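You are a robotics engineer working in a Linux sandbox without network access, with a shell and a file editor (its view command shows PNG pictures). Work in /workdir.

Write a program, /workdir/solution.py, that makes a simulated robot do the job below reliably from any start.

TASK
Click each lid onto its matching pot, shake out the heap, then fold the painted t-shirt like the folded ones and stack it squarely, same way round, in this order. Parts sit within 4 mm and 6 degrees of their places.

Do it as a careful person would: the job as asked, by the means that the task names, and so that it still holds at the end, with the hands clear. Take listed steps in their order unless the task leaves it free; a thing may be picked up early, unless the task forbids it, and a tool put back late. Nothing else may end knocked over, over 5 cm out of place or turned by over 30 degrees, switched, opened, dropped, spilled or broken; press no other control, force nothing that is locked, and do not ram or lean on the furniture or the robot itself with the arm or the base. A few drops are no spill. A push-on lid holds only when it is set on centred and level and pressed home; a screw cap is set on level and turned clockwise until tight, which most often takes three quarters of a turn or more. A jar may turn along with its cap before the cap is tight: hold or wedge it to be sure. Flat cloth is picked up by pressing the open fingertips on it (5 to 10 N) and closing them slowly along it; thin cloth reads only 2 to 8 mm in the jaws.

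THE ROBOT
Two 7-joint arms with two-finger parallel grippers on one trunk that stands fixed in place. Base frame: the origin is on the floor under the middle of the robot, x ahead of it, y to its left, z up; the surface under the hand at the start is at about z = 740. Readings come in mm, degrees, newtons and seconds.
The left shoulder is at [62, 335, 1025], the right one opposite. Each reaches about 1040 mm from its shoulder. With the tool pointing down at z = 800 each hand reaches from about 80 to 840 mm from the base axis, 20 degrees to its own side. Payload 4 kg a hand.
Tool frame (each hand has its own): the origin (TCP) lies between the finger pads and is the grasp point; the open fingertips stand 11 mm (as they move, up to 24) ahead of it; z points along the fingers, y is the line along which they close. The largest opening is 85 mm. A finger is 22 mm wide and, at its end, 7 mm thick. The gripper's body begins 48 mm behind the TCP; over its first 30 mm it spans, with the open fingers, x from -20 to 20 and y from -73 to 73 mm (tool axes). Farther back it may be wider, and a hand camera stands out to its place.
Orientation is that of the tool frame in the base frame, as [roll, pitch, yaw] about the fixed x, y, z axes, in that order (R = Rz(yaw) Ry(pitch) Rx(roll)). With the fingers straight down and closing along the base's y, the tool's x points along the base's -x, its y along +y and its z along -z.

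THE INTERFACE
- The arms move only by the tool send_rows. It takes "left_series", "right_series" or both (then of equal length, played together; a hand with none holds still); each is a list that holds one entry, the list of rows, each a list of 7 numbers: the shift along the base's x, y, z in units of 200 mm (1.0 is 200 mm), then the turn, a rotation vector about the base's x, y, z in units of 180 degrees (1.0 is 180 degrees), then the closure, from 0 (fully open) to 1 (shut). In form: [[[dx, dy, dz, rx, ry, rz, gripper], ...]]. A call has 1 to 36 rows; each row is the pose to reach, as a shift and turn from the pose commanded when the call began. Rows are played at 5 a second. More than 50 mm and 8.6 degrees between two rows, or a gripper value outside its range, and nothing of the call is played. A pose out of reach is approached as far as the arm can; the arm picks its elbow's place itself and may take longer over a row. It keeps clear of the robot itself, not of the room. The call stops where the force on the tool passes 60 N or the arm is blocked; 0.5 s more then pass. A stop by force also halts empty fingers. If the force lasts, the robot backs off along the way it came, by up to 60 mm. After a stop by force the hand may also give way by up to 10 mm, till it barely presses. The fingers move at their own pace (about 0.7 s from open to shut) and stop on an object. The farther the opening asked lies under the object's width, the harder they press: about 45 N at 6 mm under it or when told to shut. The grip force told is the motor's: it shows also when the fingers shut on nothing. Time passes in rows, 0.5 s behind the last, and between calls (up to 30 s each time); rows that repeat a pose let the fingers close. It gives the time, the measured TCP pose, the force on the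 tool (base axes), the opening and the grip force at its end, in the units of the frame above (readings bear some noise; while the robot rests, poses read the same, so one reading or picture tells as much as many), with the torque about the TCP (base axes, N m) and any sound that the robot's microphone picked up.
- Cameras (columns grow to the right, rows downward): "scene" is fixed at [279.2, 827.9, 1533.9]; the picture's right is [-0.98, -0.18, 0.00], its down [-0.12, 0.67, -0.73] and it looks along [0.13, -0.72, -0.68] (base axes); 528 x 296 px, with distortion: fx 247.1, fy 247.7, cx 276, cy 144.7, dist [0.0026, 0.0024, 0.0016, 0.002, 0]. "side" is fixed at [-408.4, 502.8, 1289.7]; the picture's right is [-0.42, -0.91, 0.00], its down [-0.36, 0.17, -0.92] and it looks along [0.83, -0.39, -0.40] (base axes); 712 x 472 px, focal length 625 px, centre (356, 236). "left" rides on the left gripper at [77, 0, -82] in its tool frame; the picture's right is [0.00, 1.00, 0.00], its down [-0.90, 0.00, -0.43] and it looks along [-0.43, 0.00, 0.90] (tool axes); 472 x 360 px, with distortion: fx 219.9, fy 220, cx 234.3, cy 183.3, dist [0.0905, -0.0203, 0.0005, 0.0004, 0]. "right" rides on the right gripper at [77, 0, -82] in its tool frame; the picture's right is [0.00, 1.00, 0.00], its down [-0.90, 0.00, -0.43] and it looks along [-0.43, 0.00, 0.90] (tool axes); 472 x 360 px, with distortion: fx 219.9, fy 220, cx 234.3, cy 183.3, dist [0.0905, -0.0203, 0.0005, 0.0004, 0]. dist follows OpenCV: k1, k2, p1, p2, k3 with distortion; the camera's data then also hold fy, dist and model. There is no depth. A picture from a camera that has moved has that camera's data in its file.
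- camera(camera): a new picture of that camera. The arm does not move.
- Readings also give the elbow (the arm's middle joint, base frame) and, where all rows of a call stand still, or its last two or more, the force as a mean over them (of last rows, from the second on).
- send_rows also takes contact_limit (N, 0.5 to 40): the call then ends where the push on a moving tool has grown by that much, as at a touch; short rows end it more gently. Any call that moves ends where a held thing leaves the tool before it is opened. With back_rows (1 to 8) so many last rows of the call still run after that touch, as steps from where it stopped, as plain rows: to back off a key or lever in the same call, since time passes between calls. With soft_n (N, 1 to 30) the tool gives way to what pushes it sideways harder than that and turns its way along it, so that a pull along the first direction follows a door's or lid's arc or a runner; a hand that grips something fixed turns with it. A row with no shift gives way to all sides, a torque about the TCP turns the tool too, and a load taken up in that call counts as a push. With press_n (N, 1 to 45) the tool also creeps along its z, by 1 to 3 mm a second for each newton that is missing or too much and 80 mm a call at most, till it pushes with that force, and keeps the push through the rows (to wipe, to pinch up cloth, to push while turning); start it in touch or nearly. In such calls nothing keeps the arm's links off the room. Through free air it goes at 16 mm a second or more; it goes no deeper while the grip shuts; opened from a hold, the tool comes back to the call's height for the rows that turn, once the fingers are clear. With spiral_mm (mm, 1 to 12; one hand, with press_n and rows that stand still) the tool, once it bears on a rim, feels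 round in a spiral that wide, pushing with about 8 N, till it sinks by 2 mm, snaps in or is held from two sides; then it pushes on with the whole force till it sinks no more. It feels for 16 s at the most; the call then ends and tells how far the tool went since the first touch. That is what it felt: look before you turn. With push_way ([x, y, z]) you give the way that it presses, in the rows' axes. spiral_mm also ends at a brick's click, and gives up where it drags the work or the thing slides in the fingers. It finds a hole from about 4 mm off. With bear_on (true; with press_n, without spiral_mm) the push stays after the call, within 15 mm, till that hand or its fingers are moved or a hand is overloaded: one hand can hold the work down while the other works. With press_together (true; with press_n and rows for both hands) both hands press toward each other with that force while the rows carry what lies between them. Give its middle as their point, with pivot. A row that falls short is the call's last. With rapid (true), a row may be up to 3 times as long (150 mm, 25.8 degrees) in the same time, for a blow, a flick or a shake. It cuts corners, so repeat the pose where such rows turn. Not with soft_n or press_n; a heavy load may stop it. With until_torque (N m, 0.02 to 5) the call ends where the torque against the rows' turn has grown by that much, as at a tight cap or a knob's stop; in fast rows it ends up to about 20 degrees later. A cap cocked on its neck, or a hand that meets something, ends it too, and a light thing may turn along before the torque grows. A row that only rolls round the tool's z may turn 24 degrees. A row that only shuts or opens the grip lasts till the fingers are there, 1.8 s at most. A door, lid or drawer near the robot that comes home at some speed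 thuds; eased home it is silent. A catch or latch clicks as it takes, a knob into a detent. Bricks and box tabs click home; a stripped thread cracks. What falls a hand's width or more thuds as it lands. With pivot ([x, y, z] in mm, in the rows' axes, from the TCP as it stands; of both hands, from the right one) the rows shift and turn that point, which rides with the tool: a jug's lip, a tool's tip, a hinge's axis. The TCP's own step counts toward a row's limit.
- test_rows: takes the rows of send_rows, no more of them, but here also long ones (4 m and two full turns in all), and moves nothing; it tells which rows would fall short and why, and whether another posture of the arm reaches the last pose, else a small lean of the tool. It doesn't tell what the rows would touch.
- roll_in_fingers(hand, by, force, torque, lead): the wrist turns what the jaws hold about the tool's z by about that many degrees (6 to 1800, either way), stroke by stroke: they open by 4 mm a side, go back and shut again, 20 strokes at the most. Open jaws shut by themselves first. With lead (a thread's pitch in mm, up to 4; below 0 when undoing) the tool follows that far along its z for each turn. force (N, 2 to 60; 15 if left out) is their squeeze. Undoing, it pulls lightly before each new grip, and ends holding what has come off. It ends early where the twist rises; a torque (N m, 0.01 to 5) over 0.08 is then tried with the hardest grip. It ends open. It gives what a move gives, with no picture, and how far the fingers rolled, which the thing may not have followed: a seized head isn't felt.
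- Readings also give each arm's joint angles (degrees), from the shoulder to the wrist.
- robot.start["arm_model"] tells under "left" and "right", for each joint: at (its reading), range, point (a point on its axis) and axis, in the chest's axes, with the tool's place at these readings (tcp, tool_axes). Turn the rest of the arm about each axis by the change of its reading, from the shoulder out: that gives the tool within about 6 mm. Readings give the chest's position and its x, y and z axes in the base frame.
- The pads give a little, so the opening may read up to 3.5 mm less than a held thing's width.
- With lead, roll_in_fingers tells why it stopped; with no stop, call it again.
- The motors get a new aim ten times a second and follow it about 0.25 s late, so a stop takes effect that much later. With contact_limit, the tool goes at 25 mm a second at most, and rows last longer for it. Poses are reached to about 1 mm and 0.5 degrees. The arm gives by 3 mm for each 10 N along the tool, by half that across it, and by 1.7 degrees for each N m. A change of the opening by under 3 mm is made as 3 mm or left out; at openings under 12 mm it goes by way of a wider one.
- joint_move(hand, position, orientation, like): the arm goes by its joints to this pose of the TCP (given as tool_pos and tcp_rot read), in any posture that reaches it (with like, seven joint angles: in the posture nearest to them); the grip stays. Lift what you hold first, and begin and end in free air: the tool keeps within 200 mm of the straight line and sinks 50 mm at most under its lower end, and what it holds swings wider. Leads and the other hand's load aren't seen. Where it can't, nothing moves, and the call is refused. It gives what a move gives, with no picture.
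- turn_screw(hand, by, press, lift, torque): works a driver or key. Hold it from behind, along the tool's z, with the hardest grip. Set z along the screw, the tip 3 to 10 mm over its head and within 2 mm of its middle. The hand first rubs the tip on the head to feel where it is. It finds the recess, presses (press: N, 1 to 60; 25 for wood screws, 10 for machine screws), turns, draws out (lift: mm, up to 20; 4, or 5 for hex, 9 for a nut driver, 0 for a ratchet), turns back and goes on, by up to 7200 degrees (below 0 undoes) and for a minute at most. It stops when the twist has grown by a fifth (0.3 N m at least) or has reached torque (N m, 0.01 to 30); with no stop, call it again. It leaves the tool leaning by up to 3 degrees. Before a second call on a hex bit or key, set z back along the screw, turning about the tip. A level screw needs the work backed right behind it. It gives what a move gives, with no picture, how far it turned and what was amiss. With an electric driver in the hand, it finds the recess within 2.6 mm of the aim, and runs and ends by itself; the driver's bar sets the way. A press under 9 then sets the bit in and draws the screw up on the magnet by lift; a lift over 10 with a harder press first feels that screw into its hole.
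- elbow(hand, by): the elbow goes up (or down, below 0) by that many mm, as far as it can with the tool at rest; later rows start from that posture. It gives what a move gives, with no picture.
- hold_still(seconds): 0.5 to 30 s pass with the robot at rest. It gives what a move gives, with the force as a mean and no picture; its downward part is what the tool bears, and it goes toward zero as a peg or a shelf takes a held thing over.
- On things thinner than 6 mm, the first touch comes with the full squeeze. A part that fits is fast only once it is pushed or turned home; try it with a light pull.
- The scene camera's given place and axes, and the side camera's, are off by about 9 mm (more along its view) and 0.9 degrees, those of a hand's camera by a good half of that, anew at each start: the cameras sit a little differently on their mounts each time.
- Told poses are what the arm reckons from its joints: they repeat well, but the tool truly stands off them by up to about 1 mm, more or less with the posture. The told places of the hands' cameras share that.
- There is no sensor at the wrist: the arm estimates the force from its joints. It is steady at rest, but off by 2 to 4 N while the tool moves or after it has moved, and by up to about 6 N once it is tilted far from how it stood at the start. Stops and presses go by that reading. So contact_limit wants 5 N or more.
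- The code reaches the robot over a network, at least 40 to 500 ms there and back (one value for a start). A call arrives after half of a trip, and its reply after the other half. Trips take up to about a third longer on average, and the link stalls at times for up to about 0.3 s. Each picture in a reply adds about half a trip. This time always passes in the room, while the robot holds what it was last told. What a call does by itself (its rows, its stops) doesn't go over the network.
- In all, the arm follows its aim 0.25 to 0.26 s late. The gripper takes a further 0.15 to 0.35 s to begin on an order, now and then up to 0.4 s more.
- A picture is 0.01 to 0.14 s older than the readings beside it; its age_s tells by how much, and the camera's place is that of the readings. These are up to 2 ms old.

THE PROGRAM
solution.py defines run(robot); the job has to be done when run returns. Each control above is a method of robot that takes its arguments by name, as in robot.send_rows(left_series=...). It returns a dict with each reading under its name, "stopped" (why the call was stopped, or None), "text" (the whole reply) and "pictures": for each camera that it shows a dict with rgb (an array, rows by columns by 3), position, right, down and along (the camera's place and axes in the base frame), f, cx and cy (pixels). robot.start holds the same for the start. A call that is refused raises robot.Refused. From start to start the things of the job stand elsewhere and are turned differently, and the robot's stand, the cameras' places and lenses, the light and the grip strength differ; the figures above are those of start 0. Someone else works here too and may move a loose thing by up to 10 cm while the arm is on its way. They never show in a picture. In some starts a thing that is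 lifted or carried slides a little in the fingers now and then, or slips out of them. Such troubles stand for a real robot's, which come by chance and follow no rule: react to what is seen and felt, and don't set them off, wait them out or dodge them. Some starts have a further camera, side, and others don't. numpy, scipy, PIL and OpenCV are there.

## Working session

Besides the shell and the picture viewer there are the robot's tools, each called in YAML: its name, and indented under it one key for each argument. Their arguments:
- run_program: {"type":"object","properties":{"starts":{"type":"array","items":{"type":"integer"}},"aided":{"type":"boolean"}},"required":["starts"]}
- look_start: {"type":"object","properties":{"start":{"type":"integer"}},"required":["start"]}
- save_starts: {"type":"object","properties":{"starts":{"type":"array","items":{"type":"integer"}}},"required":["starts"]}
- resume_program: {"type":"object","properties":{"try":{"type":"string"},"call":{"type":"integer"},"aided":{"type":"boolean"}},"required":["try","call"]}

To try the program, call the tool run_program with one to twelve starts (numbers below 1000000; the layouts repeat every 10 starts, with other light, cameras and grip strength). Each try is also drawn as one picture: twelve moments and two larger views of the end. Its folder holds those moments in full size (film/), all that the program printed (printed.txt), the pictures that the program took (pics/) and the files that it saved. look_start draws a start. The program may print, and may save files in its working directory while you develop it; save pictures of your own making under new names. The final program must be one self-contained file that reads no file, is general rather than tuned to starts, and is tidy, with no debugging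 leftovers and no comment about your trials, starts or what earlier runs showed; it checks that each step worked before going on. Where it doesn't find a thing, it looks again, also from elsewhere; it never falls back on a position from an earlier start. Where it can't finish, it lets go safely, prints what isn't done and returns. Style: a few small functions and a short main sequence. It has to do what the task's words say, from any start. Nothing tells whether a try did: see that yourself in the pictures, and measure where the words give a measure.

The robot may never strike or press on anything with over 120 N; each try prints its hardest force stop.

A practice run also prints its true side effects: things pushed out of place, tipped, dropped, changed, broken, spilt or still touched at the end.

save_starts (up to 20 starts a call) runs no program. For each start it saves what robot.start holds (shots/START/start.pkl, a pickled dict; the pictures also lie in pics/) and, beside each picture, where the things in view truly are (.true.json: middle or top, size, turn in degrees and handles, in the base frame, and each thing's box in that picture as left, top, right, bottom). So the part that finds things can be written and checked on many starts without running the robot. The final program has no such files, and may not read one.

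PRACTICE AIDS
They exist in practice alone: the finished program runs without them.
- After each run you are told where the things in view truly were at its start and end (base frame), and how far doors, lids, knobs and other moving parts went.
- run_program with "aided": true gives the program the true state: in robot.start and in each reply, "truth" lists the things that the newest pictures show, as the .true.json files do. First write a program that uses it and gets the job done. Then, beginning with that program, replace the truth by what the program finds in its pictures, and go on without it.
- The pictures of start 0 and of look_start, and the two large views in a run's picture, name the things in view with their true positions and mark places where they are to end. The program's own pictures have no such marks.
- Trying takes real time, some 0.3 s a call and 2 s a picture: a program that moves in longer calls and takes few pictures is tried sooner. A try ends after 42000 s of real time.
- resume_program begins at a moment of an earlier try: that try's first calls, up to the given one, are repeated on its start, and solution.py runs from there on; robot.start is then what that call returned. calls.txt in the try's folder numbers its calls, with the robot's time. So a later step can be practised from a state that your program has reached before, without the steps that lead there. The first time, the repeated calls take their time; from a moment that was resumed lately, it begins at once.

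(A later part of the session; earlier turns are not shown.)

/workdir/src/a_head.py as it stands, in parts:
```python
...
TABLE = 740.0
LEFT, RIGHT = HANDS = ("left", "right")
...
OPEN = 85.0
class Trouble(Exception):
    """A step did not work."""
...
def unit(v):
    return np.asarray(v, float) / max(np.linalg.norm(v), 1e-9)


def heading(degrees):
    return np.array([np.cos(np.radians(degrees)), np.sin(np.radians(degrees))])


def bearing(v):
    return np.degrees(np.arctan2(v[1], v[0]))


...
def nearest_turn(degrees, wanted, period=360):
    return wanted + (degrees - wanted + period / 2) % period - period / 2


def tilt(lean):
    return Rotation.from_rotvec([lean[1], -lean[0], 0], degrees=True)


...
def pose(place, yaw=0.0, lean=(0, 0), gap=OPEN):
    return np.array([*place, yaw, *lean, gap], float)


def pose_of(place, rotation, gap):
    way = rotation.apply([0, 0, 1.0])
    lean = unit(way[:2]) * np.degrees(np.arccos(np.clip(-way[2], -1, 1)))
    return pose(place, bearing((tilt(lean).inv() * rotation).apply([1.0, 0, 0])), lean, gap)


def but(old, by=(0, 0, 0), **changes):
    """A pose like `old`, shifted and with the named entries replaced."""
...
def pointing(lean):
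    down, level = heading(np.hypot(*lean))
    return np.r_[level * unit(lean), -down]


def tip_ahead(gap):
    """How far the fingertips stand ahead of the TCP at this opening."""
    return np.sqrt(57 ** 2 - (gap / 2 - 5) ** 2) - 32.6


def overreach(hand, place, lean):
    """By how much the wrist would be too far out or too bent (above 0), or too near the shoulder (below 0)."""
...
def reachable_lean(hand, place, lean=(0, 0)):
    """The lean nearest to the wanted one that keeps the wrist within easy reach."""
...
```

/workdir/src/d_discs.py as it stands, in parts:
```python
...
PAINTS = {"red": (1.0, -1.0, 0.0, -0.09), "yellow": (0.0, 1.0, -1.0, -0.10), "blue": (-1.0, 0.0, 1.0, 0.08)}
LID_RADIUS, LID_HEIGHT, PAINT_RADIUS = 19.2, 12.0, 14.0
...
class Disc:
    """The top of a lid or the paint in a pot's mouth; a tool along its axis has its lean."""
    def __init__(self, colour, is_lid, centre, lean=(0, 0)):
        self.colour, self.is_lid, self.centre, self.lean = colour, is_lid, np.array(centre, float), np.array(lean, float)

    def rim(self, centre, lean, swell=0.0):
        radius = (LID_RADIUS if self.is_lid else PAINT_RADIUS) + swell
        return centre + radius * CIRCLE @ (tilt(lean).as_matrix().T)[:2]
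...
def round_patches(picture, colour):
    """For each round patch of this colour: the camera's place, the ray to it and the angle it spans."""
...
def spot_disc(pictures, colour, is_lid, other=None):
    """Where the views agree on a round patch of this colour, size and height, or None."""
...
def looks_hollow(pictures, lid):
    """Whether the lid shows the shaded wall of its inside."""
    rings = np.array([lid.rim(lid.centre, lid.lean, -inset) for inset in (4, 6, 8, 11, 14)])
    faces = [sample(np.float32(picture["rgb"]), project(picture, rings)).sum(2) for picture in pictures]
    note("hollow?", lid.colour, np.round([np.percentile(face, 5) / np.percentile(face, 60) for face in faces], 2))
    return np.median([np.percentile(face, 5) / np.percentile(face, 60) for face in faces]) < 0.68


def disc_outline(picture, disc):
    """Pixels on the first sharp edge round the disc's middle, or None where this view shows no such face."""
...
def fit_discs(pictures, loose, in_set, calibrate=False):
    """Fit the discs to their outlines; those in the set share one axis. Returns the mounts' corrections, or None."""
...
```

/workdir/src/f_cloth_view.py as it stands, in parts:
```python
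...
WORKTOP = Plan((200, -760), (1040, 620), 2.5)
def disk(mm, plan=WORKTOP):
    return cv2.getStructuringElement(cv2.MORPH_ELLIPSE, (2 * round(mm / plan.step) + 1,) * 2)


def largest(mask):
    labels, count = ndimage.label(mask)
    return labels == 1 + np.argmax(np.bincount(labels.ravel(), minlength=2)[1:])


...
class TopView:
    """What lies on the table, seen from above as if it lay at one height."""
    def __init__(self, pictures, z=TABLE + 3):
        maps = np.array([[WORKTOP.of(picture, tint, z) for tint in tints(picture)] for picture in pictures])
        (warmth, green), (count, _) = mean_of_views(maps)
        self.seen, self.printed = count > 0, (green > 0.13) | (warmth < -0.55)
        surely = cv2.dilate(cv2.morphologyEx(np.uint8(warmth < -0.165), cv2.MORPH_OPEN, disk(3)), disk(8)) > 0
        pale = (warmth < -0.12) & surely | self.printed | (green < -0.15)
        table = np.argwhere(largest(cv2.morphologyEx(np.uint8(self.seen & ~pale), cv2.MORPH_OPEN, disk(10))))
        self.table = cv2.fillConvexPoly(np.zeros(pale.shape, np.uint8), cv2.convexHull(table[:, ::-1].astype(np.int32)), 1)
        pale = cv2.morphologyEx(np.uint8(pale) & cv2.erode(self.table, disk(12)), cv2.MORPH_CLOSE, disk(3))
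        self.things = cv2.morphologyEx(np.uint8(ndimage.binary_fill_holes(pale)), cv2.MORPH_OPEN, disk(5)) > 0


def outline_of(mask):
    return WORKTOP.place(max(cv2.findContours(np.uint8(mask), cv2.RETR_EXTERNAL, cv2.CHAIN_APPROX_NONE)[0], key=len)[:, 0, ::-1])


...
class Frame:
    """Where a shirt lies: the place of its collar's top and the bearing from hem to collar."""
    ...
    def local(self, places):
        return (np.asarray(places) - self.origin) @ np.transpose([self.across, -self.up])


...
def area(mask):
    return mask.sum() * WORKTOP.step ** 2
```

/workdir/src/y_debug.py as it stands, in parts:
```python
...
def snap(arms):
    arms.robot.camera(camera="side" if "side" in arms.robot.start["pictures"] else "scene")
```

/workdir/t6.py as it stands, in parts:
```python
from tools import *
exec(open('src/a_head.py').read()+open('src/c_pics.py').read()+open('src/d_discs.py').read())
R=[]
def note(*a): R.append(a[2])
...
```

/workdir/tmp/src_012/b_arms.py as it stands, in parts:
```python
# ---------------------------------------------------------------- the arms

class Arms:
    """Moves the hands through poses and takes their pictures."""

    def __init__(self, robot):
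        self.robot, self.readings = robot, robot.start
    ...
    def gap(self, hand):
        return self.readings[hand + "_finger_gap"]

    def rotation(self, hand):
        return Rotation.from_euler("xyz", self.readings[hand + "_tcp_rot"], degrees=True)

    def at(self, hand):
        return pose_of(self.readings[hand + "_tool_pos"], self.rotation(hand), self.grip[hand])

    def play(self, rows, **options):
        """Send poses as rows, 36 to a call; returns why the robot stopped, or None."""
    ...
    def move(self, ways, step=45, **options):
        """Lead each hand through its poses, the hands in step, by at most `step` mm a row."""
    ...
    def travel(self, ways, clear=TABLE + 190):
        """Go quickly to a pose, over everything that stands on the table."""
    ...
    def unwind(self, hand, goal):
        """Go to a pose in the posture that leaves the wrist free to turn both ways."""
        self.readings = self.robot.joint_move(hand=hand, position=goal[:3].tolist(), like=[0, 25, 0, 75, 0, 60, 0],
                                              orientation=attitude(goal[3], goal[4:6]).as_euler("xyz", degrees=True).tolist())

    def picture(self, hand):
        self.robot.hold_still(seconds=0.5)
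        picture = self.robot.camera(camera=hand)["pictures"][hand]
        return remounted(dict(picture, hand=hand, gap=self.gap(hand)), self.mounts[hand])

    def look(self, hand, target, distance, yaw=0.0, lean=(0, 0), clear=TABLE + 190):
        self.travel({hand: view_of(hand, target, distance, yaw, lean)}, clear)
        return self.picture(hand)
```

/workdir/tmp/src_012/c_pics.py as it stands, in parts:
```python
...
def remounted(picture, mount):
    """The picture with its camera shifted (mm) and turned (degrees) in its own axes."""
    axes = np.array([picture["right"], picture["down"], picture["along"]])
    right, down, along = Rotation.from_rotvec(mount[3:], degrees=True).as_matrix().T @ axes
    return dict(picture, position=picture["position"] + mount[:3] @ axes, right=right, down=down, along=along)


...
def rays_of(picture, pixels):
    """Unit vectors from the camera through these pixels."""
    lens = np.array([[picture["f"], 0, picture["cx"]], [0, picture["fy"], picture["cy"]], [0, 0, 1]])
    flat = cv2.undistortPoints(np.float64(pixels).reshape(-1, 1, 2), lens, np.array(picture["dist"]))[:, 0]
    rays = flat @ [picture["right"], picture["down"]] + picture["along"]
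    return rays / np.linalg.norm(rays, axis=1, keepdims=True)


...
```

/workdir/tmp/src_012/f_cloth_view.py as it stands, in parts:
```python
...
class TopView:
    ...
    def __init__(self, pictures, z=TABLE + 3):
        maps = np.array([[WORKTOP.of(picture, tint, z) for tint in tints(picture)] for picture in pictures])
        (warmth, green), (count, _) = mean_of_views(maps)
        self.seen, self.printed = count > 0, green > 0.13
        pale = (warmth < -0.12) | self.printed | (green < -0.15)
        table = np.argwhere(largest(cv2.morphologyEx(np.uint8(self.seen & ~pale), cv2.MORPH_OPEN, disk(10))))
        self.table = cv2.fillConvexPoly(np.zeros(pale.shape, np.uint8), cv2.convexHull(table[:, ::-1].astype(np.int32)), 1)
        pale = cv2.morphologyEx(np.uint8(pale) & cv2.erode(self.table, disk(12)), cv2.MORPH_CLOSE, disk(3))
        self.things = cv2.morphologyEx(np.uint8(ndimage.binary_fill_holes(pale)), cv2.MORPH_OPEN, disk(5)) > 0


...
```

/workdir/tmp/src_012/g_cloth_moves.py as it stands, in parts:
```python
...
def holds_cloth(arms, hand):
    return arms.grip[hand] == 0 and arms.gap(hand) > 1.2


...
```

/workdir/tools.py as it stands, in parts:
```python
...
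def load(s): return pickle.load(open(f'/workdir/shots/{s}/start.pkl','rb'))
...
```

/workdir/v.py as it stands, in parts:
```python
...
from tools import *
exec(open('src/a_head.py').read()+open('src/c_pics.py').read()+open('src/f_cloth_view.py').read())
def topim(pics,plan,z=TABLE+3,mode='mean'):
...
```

View /workdir/tmp/a.png

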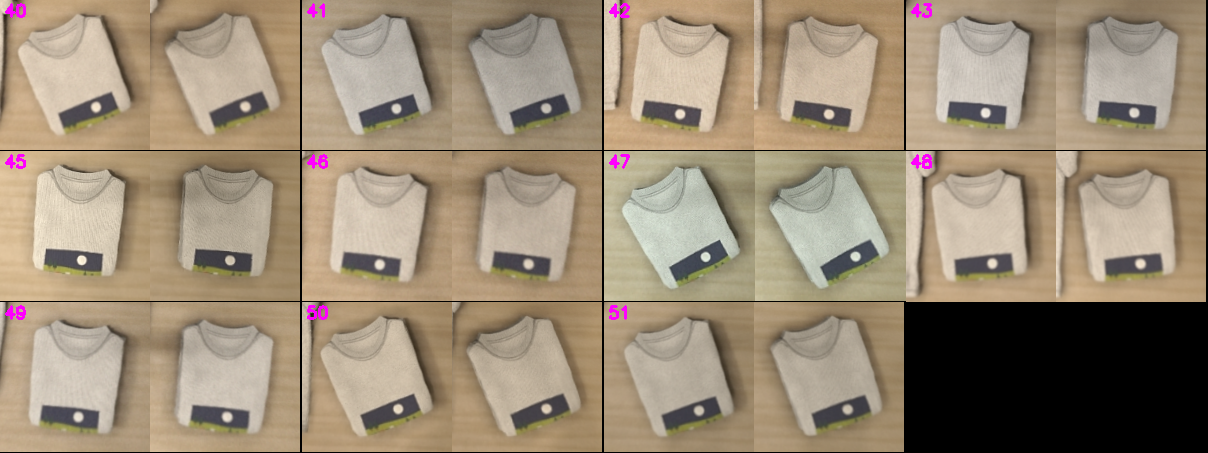

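```bash
cd /workdir && python - <<'E'
s=open('src/f_cloth_view.py').read()
s=s.replace("self.seen, self.printed = count > 0, (green > 0.13) | (warmth < -0.55)","self.seen, self.printed = count > 0, green > 0.13\n        self.sky = cv2.morphologyEx(np.uint8(warmth < -0.33), cv2.MORPH_OPEN, disk(3)) > 0")
open('src/f_cloth_view.py','w').write(s)
E
cat > t8.py <<'E'
from v import *
TR={0:(467,-260,21),1:(449,-346,18),2:(418,-217,-9),3:(464,-335,-6),4:(421,-374,-10),5:(470,-356,-5),6:(468,-313,-5),7:(382,-369,28),8:(495,-204,6),9:(390,-312,-7)}
for s in range(40,52):
    V=[v for v in pickle.load(open(f'runs/014_start{s}/views.pkl','rb')) if v['name'] in('pile','final')]
    for v in V:
        pictures=v['pics']; place=v['marks'][0]
        around = np.linalg.norm(WORKTOP.xy - place, axis=2) < 175
        views=[TopView([p], TABLE + 40) for p in pictures]
        eyes = np.array([p["position"] for p in pictures]); out=[]
        prints=[largest(w.sky&around) for w in views]
        if min(map(area,prints))<1000 or max(map(area,prints))>9000: print(s,'none'); continue
        spots = np.array([WORKTOP.xy[m].mean(0) for m in prints])
        slopes = (eyes[:, :2] - spots) / (eyes[:, 2:] - TABLE - 40)
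        top=TABLE + 40 + (spots[1] - spots[0])[1] / (slopes[0] - slopes[1])[1]
        views = [TopView([picture], top) for picture in pictures]
        mask = largest(cv2.morphologyEx(np.uint8(views[0].things & views[1].things & around), cv2.MORPH_OPEN, disk(8)))
        middle, _, angle = cv2.minAreaRect(np.float32(outline_of(mask)))
        sky=WORKTOP.xy[largest(views[0].sky&around)]
        up = nearest_turn(angle, bearing(middle - sky.mean(0)), 90)
        across, down = Frame(middle, up).local(outline_of(mask)).T
        t=TR[s%10]; T=Frame(t[:2],t[2]); L=T.local(outline_of(mask))
        print(s,v['name'],round(top),[int(area(m)) for m in prints],'mid',T.local(middle).round(),round(up-t[2],1),round(np.ptp(across)),round(np.ptp(down)),'sky',T.local(sky.mean(0)).round(),round(nearest_turn(cv2.minAreaRect(np.float32(sky))[2]-t[2],0,90),1),'box',L.min(0).round(),L.max(0).round())
E
python t8.py 2>&1 | grep -v Warn
```

```text
40 pile 780 [1762, 1687] mid [0. 1.] 0.8 180 215 sky [22. 79.] -2.6 box [ -90. -106.] [ 91. 108.]
40 final 806 [1593, 1525] mid [ 1. 10.] 0.6 223 229 sky [34. 80.] -7.0 box [-110. -105.] [113. 125.]
41 pile 782 [1806, 1731] mid [1. 1.] 1.3 178 215 sky [24. 78.] 0.4 box [ -88. -105.] [ 91. 109.]
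41 final 806 [1850, 1812] mid [ 5. 11.] 2.4 202 229 sky [40. 87.] 3.8 box [ -98. -102.] [108. 129.]
42 pile 777 [1918, 1775] mid [1. 0.] 0.0 181 216 sky [23. 77.] -2.3 box [ -90. -108.] [ 91. 109.]
43 pile 777 [1806, 1781] mid [1. 1.] 0.8 178 216 sky [23. 78.] -3.0 box [ -88. -106.] [ 91. 109.]
45 pile 774 [1768, 1675] mid [-4. -3.] 1.2 177 215 sky [20. 73.] -0.7 box [ -92. -110.] [ 86. 105.]
45 final 820 [1731, 1868] mid [ 2. 37.] -3.7 185 170 sky [13. 61.] -15.6 box [-95. -49.] [ 97. 123.]
46 pile 777 [1643, 1575] mid [-2.  2.] -2.6 180 217 sky [25. 78.] -5.6 box [ -94. -109.] [ 87. 111.]
46 final 801 [1656, 1450] mid [-5.  8.] -1.5 225 229 sky [40. 83.] 1.8 box [-119. -105.] [106. 125.]
47 pile 781 [3018, 3112] mid [2. 0.] -0.0 177 211 sky [-0. 77.] 0.1 box [ -87. -105.] [ 90. 105.]
48 pile 776 [1800, 1681] mid [ 3. -1.] -0.3 181 215 sky [25. 77.] -2.2 box [ -87. -108.] [ 94. 107.]
48 final 801 [1781, 1587] mid [ 4. 13.] 1.1 214 232 sky [31. 85.] 1.1 box [-102. -103.] [112. 130.]
49 pile 778 [1687, 1625] mid [-1. -0.] 0.9 179 216 sky [22. 77.] 2.2 box [ -90. -109.] [ 90. 108.]
50 pile 734 [3000, 1768] mid [3. 7.] -0.4 180 233 sky [12. 89.] 0.0 box [ -87. -109.] [ 93. 124.]
51 pile 776 [1662, 1606] mid [1. 0.] 2.0 180 216 sky [25. 80.] 2.0 box [ -88. -107.] [ 94. 108.]
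```

```bash
cd /workdir && sed -i 's/self.sky = cv2.morphologyEx(np.uint8(warmth < -0.33), cv2.MORPH_OPEN, disk(3)) > 0/self.sky = cv2.morphologyEx(np.uint8(warmth < -0.33), cv2.MORPH_CLOSE, disk(12)) > 0/' src/f_cloth_view.py && python t8.py 2>&1 | grep -v Warn
```

```text
40 pile 782 [3243, 3281] mid [0. 0.] 0.8 177 213 sky [-3. 78.] 0.8 box [ -89. -105.] [ 90. 107.]
40 final 809 [3150, 3137] mid [ 1. 10.] 0.8 220 225 sky [ 8. 80.] 2.6 box [-108. -103.] [111. 124.]
41 pile 784 [3337, 3375] mid [1. 1.] 1.3 176 214 sky [-2. 78.] 0.4 box [ -86. -105.] [ 91. 108.]
41 final 809 [3412, 3543] mid [ 5. 10.] 2.2 201 227 sky [15. 85.] 3.8 box [ -96. -102.] [106. 127.]
42 pile 781 [3312, 3356] mid [ 1. -0.] 0.6 177 213 sky [-1. 76.] -1.0 box [ -88. -107.] [ 89. 106.]
43 pile 780 [3325, 3400] mid [1. 2.] 1.2 176 214 sky [-1. 78.] 0.3 box [ -86. -106.] [ 91. 109.]
45 pile 779 [3193, 3268] mid [-3. -3.] 0.2 173 212 sky [-4. 72.] -2.1 box [ -89. -109.] [ 84. 103.]
45 final 782 [2962, 1918] mid [-2. 46.] -5.4 203 182 sky [-2. 78.] -5.7 box [-110.  -47.] [ 99. 137.]
46 pile 781 [3012, 3081] mid [-2.  2.] -2.1 176 213 sky [-0. 78.] -4.0 box [ -92. -106.] [ 85. 109.]
46 final 807 [3087, 3006] mid [-4.  8.] -1.5 218 224 sky [15. 80.] 0.9 box [-114. -103.] [104. 122.]
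47 pile 780 [3425, 3487] mid [-0.  0.] 1.5 177 213 sky [-2. 78.] -1.4 box [ -88. -105.] [ 90. 106.]
48 pile 779 [3231, 3212] mid [3. 0.] 0.8 178 213 sky [-0. 77.] 0.3 box [ -86. -106.] [ 92. 107.]
48 final 807 [3243, 3181] mid [ 5. 13.] 1.3 207 227 sky [ 4. 83.] -0.5 box [ -98. -100.] [110. 128.]
49 pile 782 [3081, 3175] mid [-0.  0.] 1.0 176 213 sky [-3. 76.] -0.8 box [ -89. -106.] [ 89. 107.]
50 pile 778 [3393, 3300] mid [ 3. -1.] -0.1 179 213 sky [-1. 77.] -0.4 box [ -87. -107.] [ 92. 106.]
51 pile 779 [3075, 3131] mid [3. 0.] 0.9 178 212 sky [-1. 79.] 0.4 box [ -86. -107.] [ 93. 106.]
```

```bash
cd /workdir && cp -r src tmp/src_014 && python - <<'E'
import re
# ---- arms
s=open('src/b_arms.py').read()
s=s.replace('''    def rotation(self, hand):''','''    def holds_cloth(self, hand):
        return self.grip[hand] == 0 and self.gap(hand) > 1.2

    def rotation(self, hand):''')
s=s.replace('''    def picture(self, hand):''','''    def park(self, hand):
        """Take a hand out of the way, and there unwind an arm that has wound itself up."""
        self.travel({hand: PARKED[hand]})
        if abs(self.readings[hand + "_joint angles"][2]) > 60:
            self.unwind(hand, PARKED[hand])
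            note("unwound", hand, self.readings["t"], self.readings[hand + "_joint angles"])

    def picture(self, hand):''')
s=s.replace('''# ---------------------------------------------------------------- the arms

''','''# ---------------------------------------------------------------- the arms

PARKED = {LEFT: pose([380, 600, 1120], 0, (10, 10)), RIGHT: pose([420, -300, 1120], 0, (10, 0))}


''')
open('src/b_arms.py','w').write(s)

# ---- discs
s=open('src/d_discs.py').read()
s=s.replace('''np.array(centre, float), np.array(lean, float)

''','''np.array(centre, float), np.array(lean, float)
        self.upturned = False

''')
open('src/d_discs.py','w').write(s)
E
cat > src/e_lids.py <<'E'
# ---------------------------------------------------------------- capping the pots

AROUND = ((-80, (-10, -25)), (0, (-20, 0)), (80, (-10, 25)), (130, (-10, 0)))
SEAT_HEIGHT, LID_GAP, LID_GRIP = 6.0, 56.0, 28.0


def find_paints(arms):
    """The middle of the coloured discs, searched for from several places."""
    for target in ((470, 450), (700, 450), (470, 150), (750, 100)):
        picture = arms.look(LEFT, np.array([*target, TABLE]), 450)
        discs = [spot_disc([picture], colour, is_lid) for colour in PAINTS for is_lid in (True, False)]
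        places = [disc.centre for disc in discs if disc]
        if len(places) >= 3:
            return picture, (np.min(places, 0) + np.max(places, 0)) / 2
    raise Trouble("the paint set is not to be seen")


def survey_paints(arms):
    """Find lids and pots from all round, and from them how the hands' cameras sit on their mounts."""
    first, middle = find_paints(arms)
    pictures = [first] + [arms.look(LEFT, middle, 300, yaw, lean) for yaw, lean in AROUND]
    arms.park(LEFT)
    pictures += [arms.look(RIGHT, middle, 400, yaw, lean) for yaw, lean in ((10, (10, 35)), (80, (5, 35)))]
    arms.park(RIGHT)
    lids = {colour: spot_disc(pictures, colour, True) for colour in PAINTS}
    pots = {colour: spot_disc(pictures, colour, False, lids[colour]) for colour in PAINTS}
    if not all([*lids.values(), *pots.values()]):
        raise Trouble("a lid or a pot is not to be seen")
    for _ in range(2):
        mounts = fit_discs(pictures, [*lids.values()], [*pots.values()], calibrate=True)
        if mounts is None:
            raise Trouble("a lid or a pot is not seen from two sides")
        pictures = [remounted(picture, mounts[picture["hand"]]) for picture in pictures]
        arms.mounts = {hand: arms.mounts[hand] + mounts[hand] for hand in HANDS}
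    return lids, pots


def tool_over(disc, hold, height, gap):
    """The pose whose fingertips, shut on a lid with the hold's yaw and pitch, have its top at this height over the disc."""
    yaw, pitch = hold
    rotation = tilt(disc.lean) * Rotation.from_euler("yxz", [pitch, 180, yaw], degrees=True)
    middle = disc.centre - (height - LID_HEIGHT / 2) * pointing(disc.lean)
    return pose_of(middle - rotation.apply([0, 0, tip_ahead(2 * LID_RADIUS) - 3.5 + 9 * heading(abs(pitch))[1]]), rotation, gap)


def best_hold(lid, pot, others):
    """How to turn the hand on the lid so that it reaches both places and has room for its fingers."""
    def cost(hold):
        yaw, pitch = hold
        ends = [tool_over(lid, hold, 0, LID_GAP), tool_over(pot, hold, SEAT_HEIGHT, LID_GAP)]
        across = heading(yaw + 90)
        room = min(np.linalg.norm(lid.centre[:2] + side * across - other.centre[:2]) for side in (-45, 45) for other in [pot, *others])
        return (abs(pitch) + 0.03 * abs(yaw) + 0.4 * abs(across @ lid.lean) + max(0, 60 - room)
                + 3 * sum(abs(overreach(LEFT, end[:3], end[4:6])) for end in ends))

    return min(((yaw, pitch) for yaw in range(-110, 111, 10) for pitch in range(-30, 31, 5)), key=cost)


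def still_there(picture, disc, within=2.5):
    eye, body = picture["position"], disc.centre + disc.is_lid * LID_HEIGHT / 2 * pointing(disc.lean)
    misses = [np.linalg.norm(np.cross(body - eye, ray)) for _, ray, _ in round_patches(picture, disc.colour)]
    edge = disc_outline(picture, disc)
    if edge is not None:
        misses.append(np.linalg.norm(np.cross(disc.centre - eye, unit(rays_of(picture, edge).mean(0)))))
    return min(misses, default=np.inf) < within


def measure(pictures, disc):
    """Make the disc's place exact, or mark a lid as upturned; returns whether the pictures allow either."""
    disc.upturned = disc.is_lid and disc.centre[2] < TABLE + 30 and looks_hollow(pictures[:3], disc)
    return disc.upturned or fit_discs(pictures, [disc], []) is not None


def locate(arms, old, other=None):
    """Measure a lid or a pot anew from close by; if it has gone, search round its old place, passing over the other."""
    place = old.centre
    for attempt in range(4):
        pictures = [arms.look(LEFT, place, 220, yaw, lean, TABLE + 160) for yaw, lean in ((-60, (-12, -20)), (0, (-25, 0)), (60, (-12, 20)))]
        if attempt:
            pictures += [arms.look(LEFT, place, 380, yaw, lean) for yaw, lean in AROUND[:3]]
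        disc = Disc(old.colour, old.is_lid, old.centre, old.lean)
        if sum(still_there(picture, old, 4.0) for picture in pictures) >= 2 and measure(pictures, disc):
            note("stayed", disc.colour, disc.is_lid, attempt, disc.upturned, disc.centre.round(1), (disc.centre - old.centre).round(1), disc.lean.round(1))
            return disc
        disc = spot_disc(pictures, old.colour, old.is_lid, other)
        if disc and np.linalg.norm(disc.centre[:2] - place[:2]) > 45:
            place = disc.centre
        elif disc and measure(pictures, disc):
            note("found", disc.colour, disc.is_lid, attempt, disc.upturned, disc.centre.round(1), (disc.centre - old.centre).round(1), disc.lean.round(1))
            return disc
    raise Trouble(f"the {old.colour} {'lid' if old.is_lid else 'pot'} is not to be found")


def hover_over(arms, disc, hover, other=None):
    """Go to the pose `hover(disc)` and see that the disc still lies there; returns it as last measured."""
    moved = True
    for _ in range(4):
        arms.travel({LEFT: hover(disc)}, TABLE + 120)
        if not moved or still_there(arms.picture(LEFT), disc):
            return disc
        old, disc = disc, locate(arms, disc, other)
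        moved = np.linalg.norm(disc.centre - old.centre) > 2.5
    raise Trouble(f"the {disc.colour} things do not lie still")


def check_lid_held(arms, hand=LEFT):
    if abs(arms.gap(hand) - 2 * LID_RADIUS) > 3.5:
        raise Trouble("the lid is not in the fingers")


def grasp_lid(arms, hand, lid, hold):
    down = tool_over(lid, hold, 0, LID_GAP)
    arms.move({hand: [tool_over(lid, hold, 12, LID_GAP), down, down, but(down, gap=LID_GRIP)]}, step=[20, 6, 6, 6])
    note("grasp", hand, hold, arms.gap(hand), arms.readings[hand + "_force"], arms.readings[hand + "_elbow"])
    check_lid_held(arms, hand)


def release_lid(arms, hand, disc, hold):
    arms.move({hand: [but(arms.at(hand), gap=LID_GAP)] * 2 + [tool_over(disc, hold, 50, LID_GAP)]}, step=25)


def pick_lid(arms, lid, pot, others):
    """Take the lid by its side; returns how the hand is turned on it."""
    lid = hover_over(arms, lid, lambda disc: tool_over(disc, best_hold(disc, pot, others), 50, LID_GAP), pot)
    hold = best_hold(lid, pot, others)
    grasp_lid(arms, LEFT, lid, hold)
    arms.move({LEFT: tool_over(lid, hold, 40, LID_GRIP)}, step=20)
    check_lid_held(arms)
    return hold


def turn_over(arms, colour, hold):
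    """Pass an upturned lid to the right hand, which lays it down the right way up; returns it as it lies there."""
    given, taken = (Disc(colour, True, (560, 150 + side * LID_HEIGHT / 2, TABLE + 190), (0, -90 * side)) for side in (1, -1))
    laid, offer, crosswise = Disc(colour, True, (520, 70, TABLE + LID_HEIGHT + 1)), (0, hold[1]), (90, 0)
    arms.travel({LEFT: tool_over(given, offer, 0, LID_GRIP), RIGHT: pose([520, -120, TABLE + 240], 45, (0, 45), LID_GAP)})
    arms.travel({RIGHT: tool_over(taken, crosswise, 70, LID_GAP)})
    grasp_lid(arms, RIGHT, taken, crosswise)
    snap(arms)
    release_lid(arms, LEFT, given, offer)
    arms.park(LEFT)
    arms.travel({RIGHT: tool_over(laid, crosswise, 15, LID_GRIP)})
    arms.move({RIGHT: tool_over(laid, crosswise, 0, LID_GRIP)}, step=6)
    release_lid(arms, RIGHT, laid, crosswise)
    arms.park(RIGHT)
    return laid


def put_lid(arms, pot, hold):
    """Set the lid on the pot, centred and level, and let go of it; returns the pot as last measured."""
    pot = hover_over(arms, pot, lambda disc: but(tool_over(disc, hold, 50, LID_GRIP), by=(*(-45 * heading(hold[0])), 0)))
    arms.move({LEFT: [tool_over(pot, hold, 40, LID_GRIP)] + [tool_over(pot, hold, 19, LID_GRIP)] * 2}, step=15)
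    check_lid_held(arms)
    arms.play({LEFT: [arms.at(LEFT)] * 7}, press_n=10, push_way=pointing(pot.lean).tolist())
    note("set", np.round(arms.at(LEFT)[:3] - tool_over(pot, hold, 0, LID_GRIP)[:3], 1), arms.readings["left_force"], arms.heard)
    release_lid(arms, LEFT, pot, hold)
    return pot


def snapped(arms):
    return any("snap" in sound or "click" in sound for sound in arms.heard)


def press_lid(arms, lid):
    """Press on the lid's middle with the shut fingertips, harder and harder, until it snaps."""
    axis, yaw = pointing(lid.lean), arms.at(LEFT)[3]
    lean = reachable_lean(LEFT, lid.centre + [0, 0, tip_ahead(0)], lid.lean)
    above, near = (pose(lid.centre - clear * axis - tip_ahead(0) * pointing(lean), yaw, lean, 0) for clear in (40, 5))
    arms.travel({LEFT: above}, TABLE + 120)
    arms.move({LEFT: [above, near]}, step=15)
    for force in (18, 30, 45):
        if not snapped(arms):
            arms.play({LEFT: [arms.at(LEFT)] * 8}, press_n=force, push_way=axis.tolist())
            note("press", force, np.round(arms.at(LEFT)[:3] - near[:3], 1), arms.readings["left_force"], arms.heard)
    for _ in range(3):
        if not snapped(arms) and np.linalg.norm(arms.readings["left_force"]) < 53:
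            arms.play({LEFT: [but(arms.at(LEFT), by=2.0 * axis)] * 3})
            note("deeper", np.round(arms.at(LEFT)[:3] - near[:3], 1), arms.readings["left_force"], arms.heard)
    arms.move({LEFT: above}, step=15)
    arms.move({LEFT: but(above, gap=OPEN, by=(0, 0, 30))})


def sits_on(lid, pot):
    offset, axis = lid.centre - pot.centre, pointing(pot.lean)
    note("sits", offset.round(1), (lid.lean - pot.lean).round(1))
    return np.linalg.norm(np.cross(offset, axis)) < 4 and 0 < -offset @ axis < 14 and np.hypot(*lid.lean - pot.lean) < 12


def cap_pot(arms, lid, pot, others):
    """Returns the lid as it sits on the pot."""
    pot = locate(arms, pot)
    lid = locate(arms, lid, pot)
    for _ in range(6):
        arms.heard.clear()
        try:
            hold = pick_lid(arms, lid, pot, others)
            if lid.upturned or flip_once(lid):
                lid = turn_over(arms, lid.colour, hold)
            else:
                pot = put_lid(arms, pot, hold)
                lid = Disc(lid.colour, True, pot.centre - SEAT_HEIGHT * pointing(pot.lean), pot.lean)
        except Trouble as trouble:
            note("trouble", trouble)
            arms.move({hand: but(arms.at(hand), gap=OPEN) for hand in HANDS})
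            arms.park(RIGHT)
        lid = locate(arms, lid, pot)
        if sits_on(lid, pot) and not snapped(arms):
            press_lid(arms, lid)
            lid = locate(arms, lid, pot)
        if sits_on(lid, pot) and snapped(arms):
            return lid
    raise Trouble(f"the {lid.colour} lid does not click on")


def cap_pots(arms, lids, pots):
    for colour in PAINTS:
        others = [discs[other] for discs in (lids, pots) for other in PAINTS if other != colour]
        lids[colour] = cap_pot(arms, lids[colour], pots[colour], others)
    arms.park(LEFT)


E
```

```text
(no output)
```

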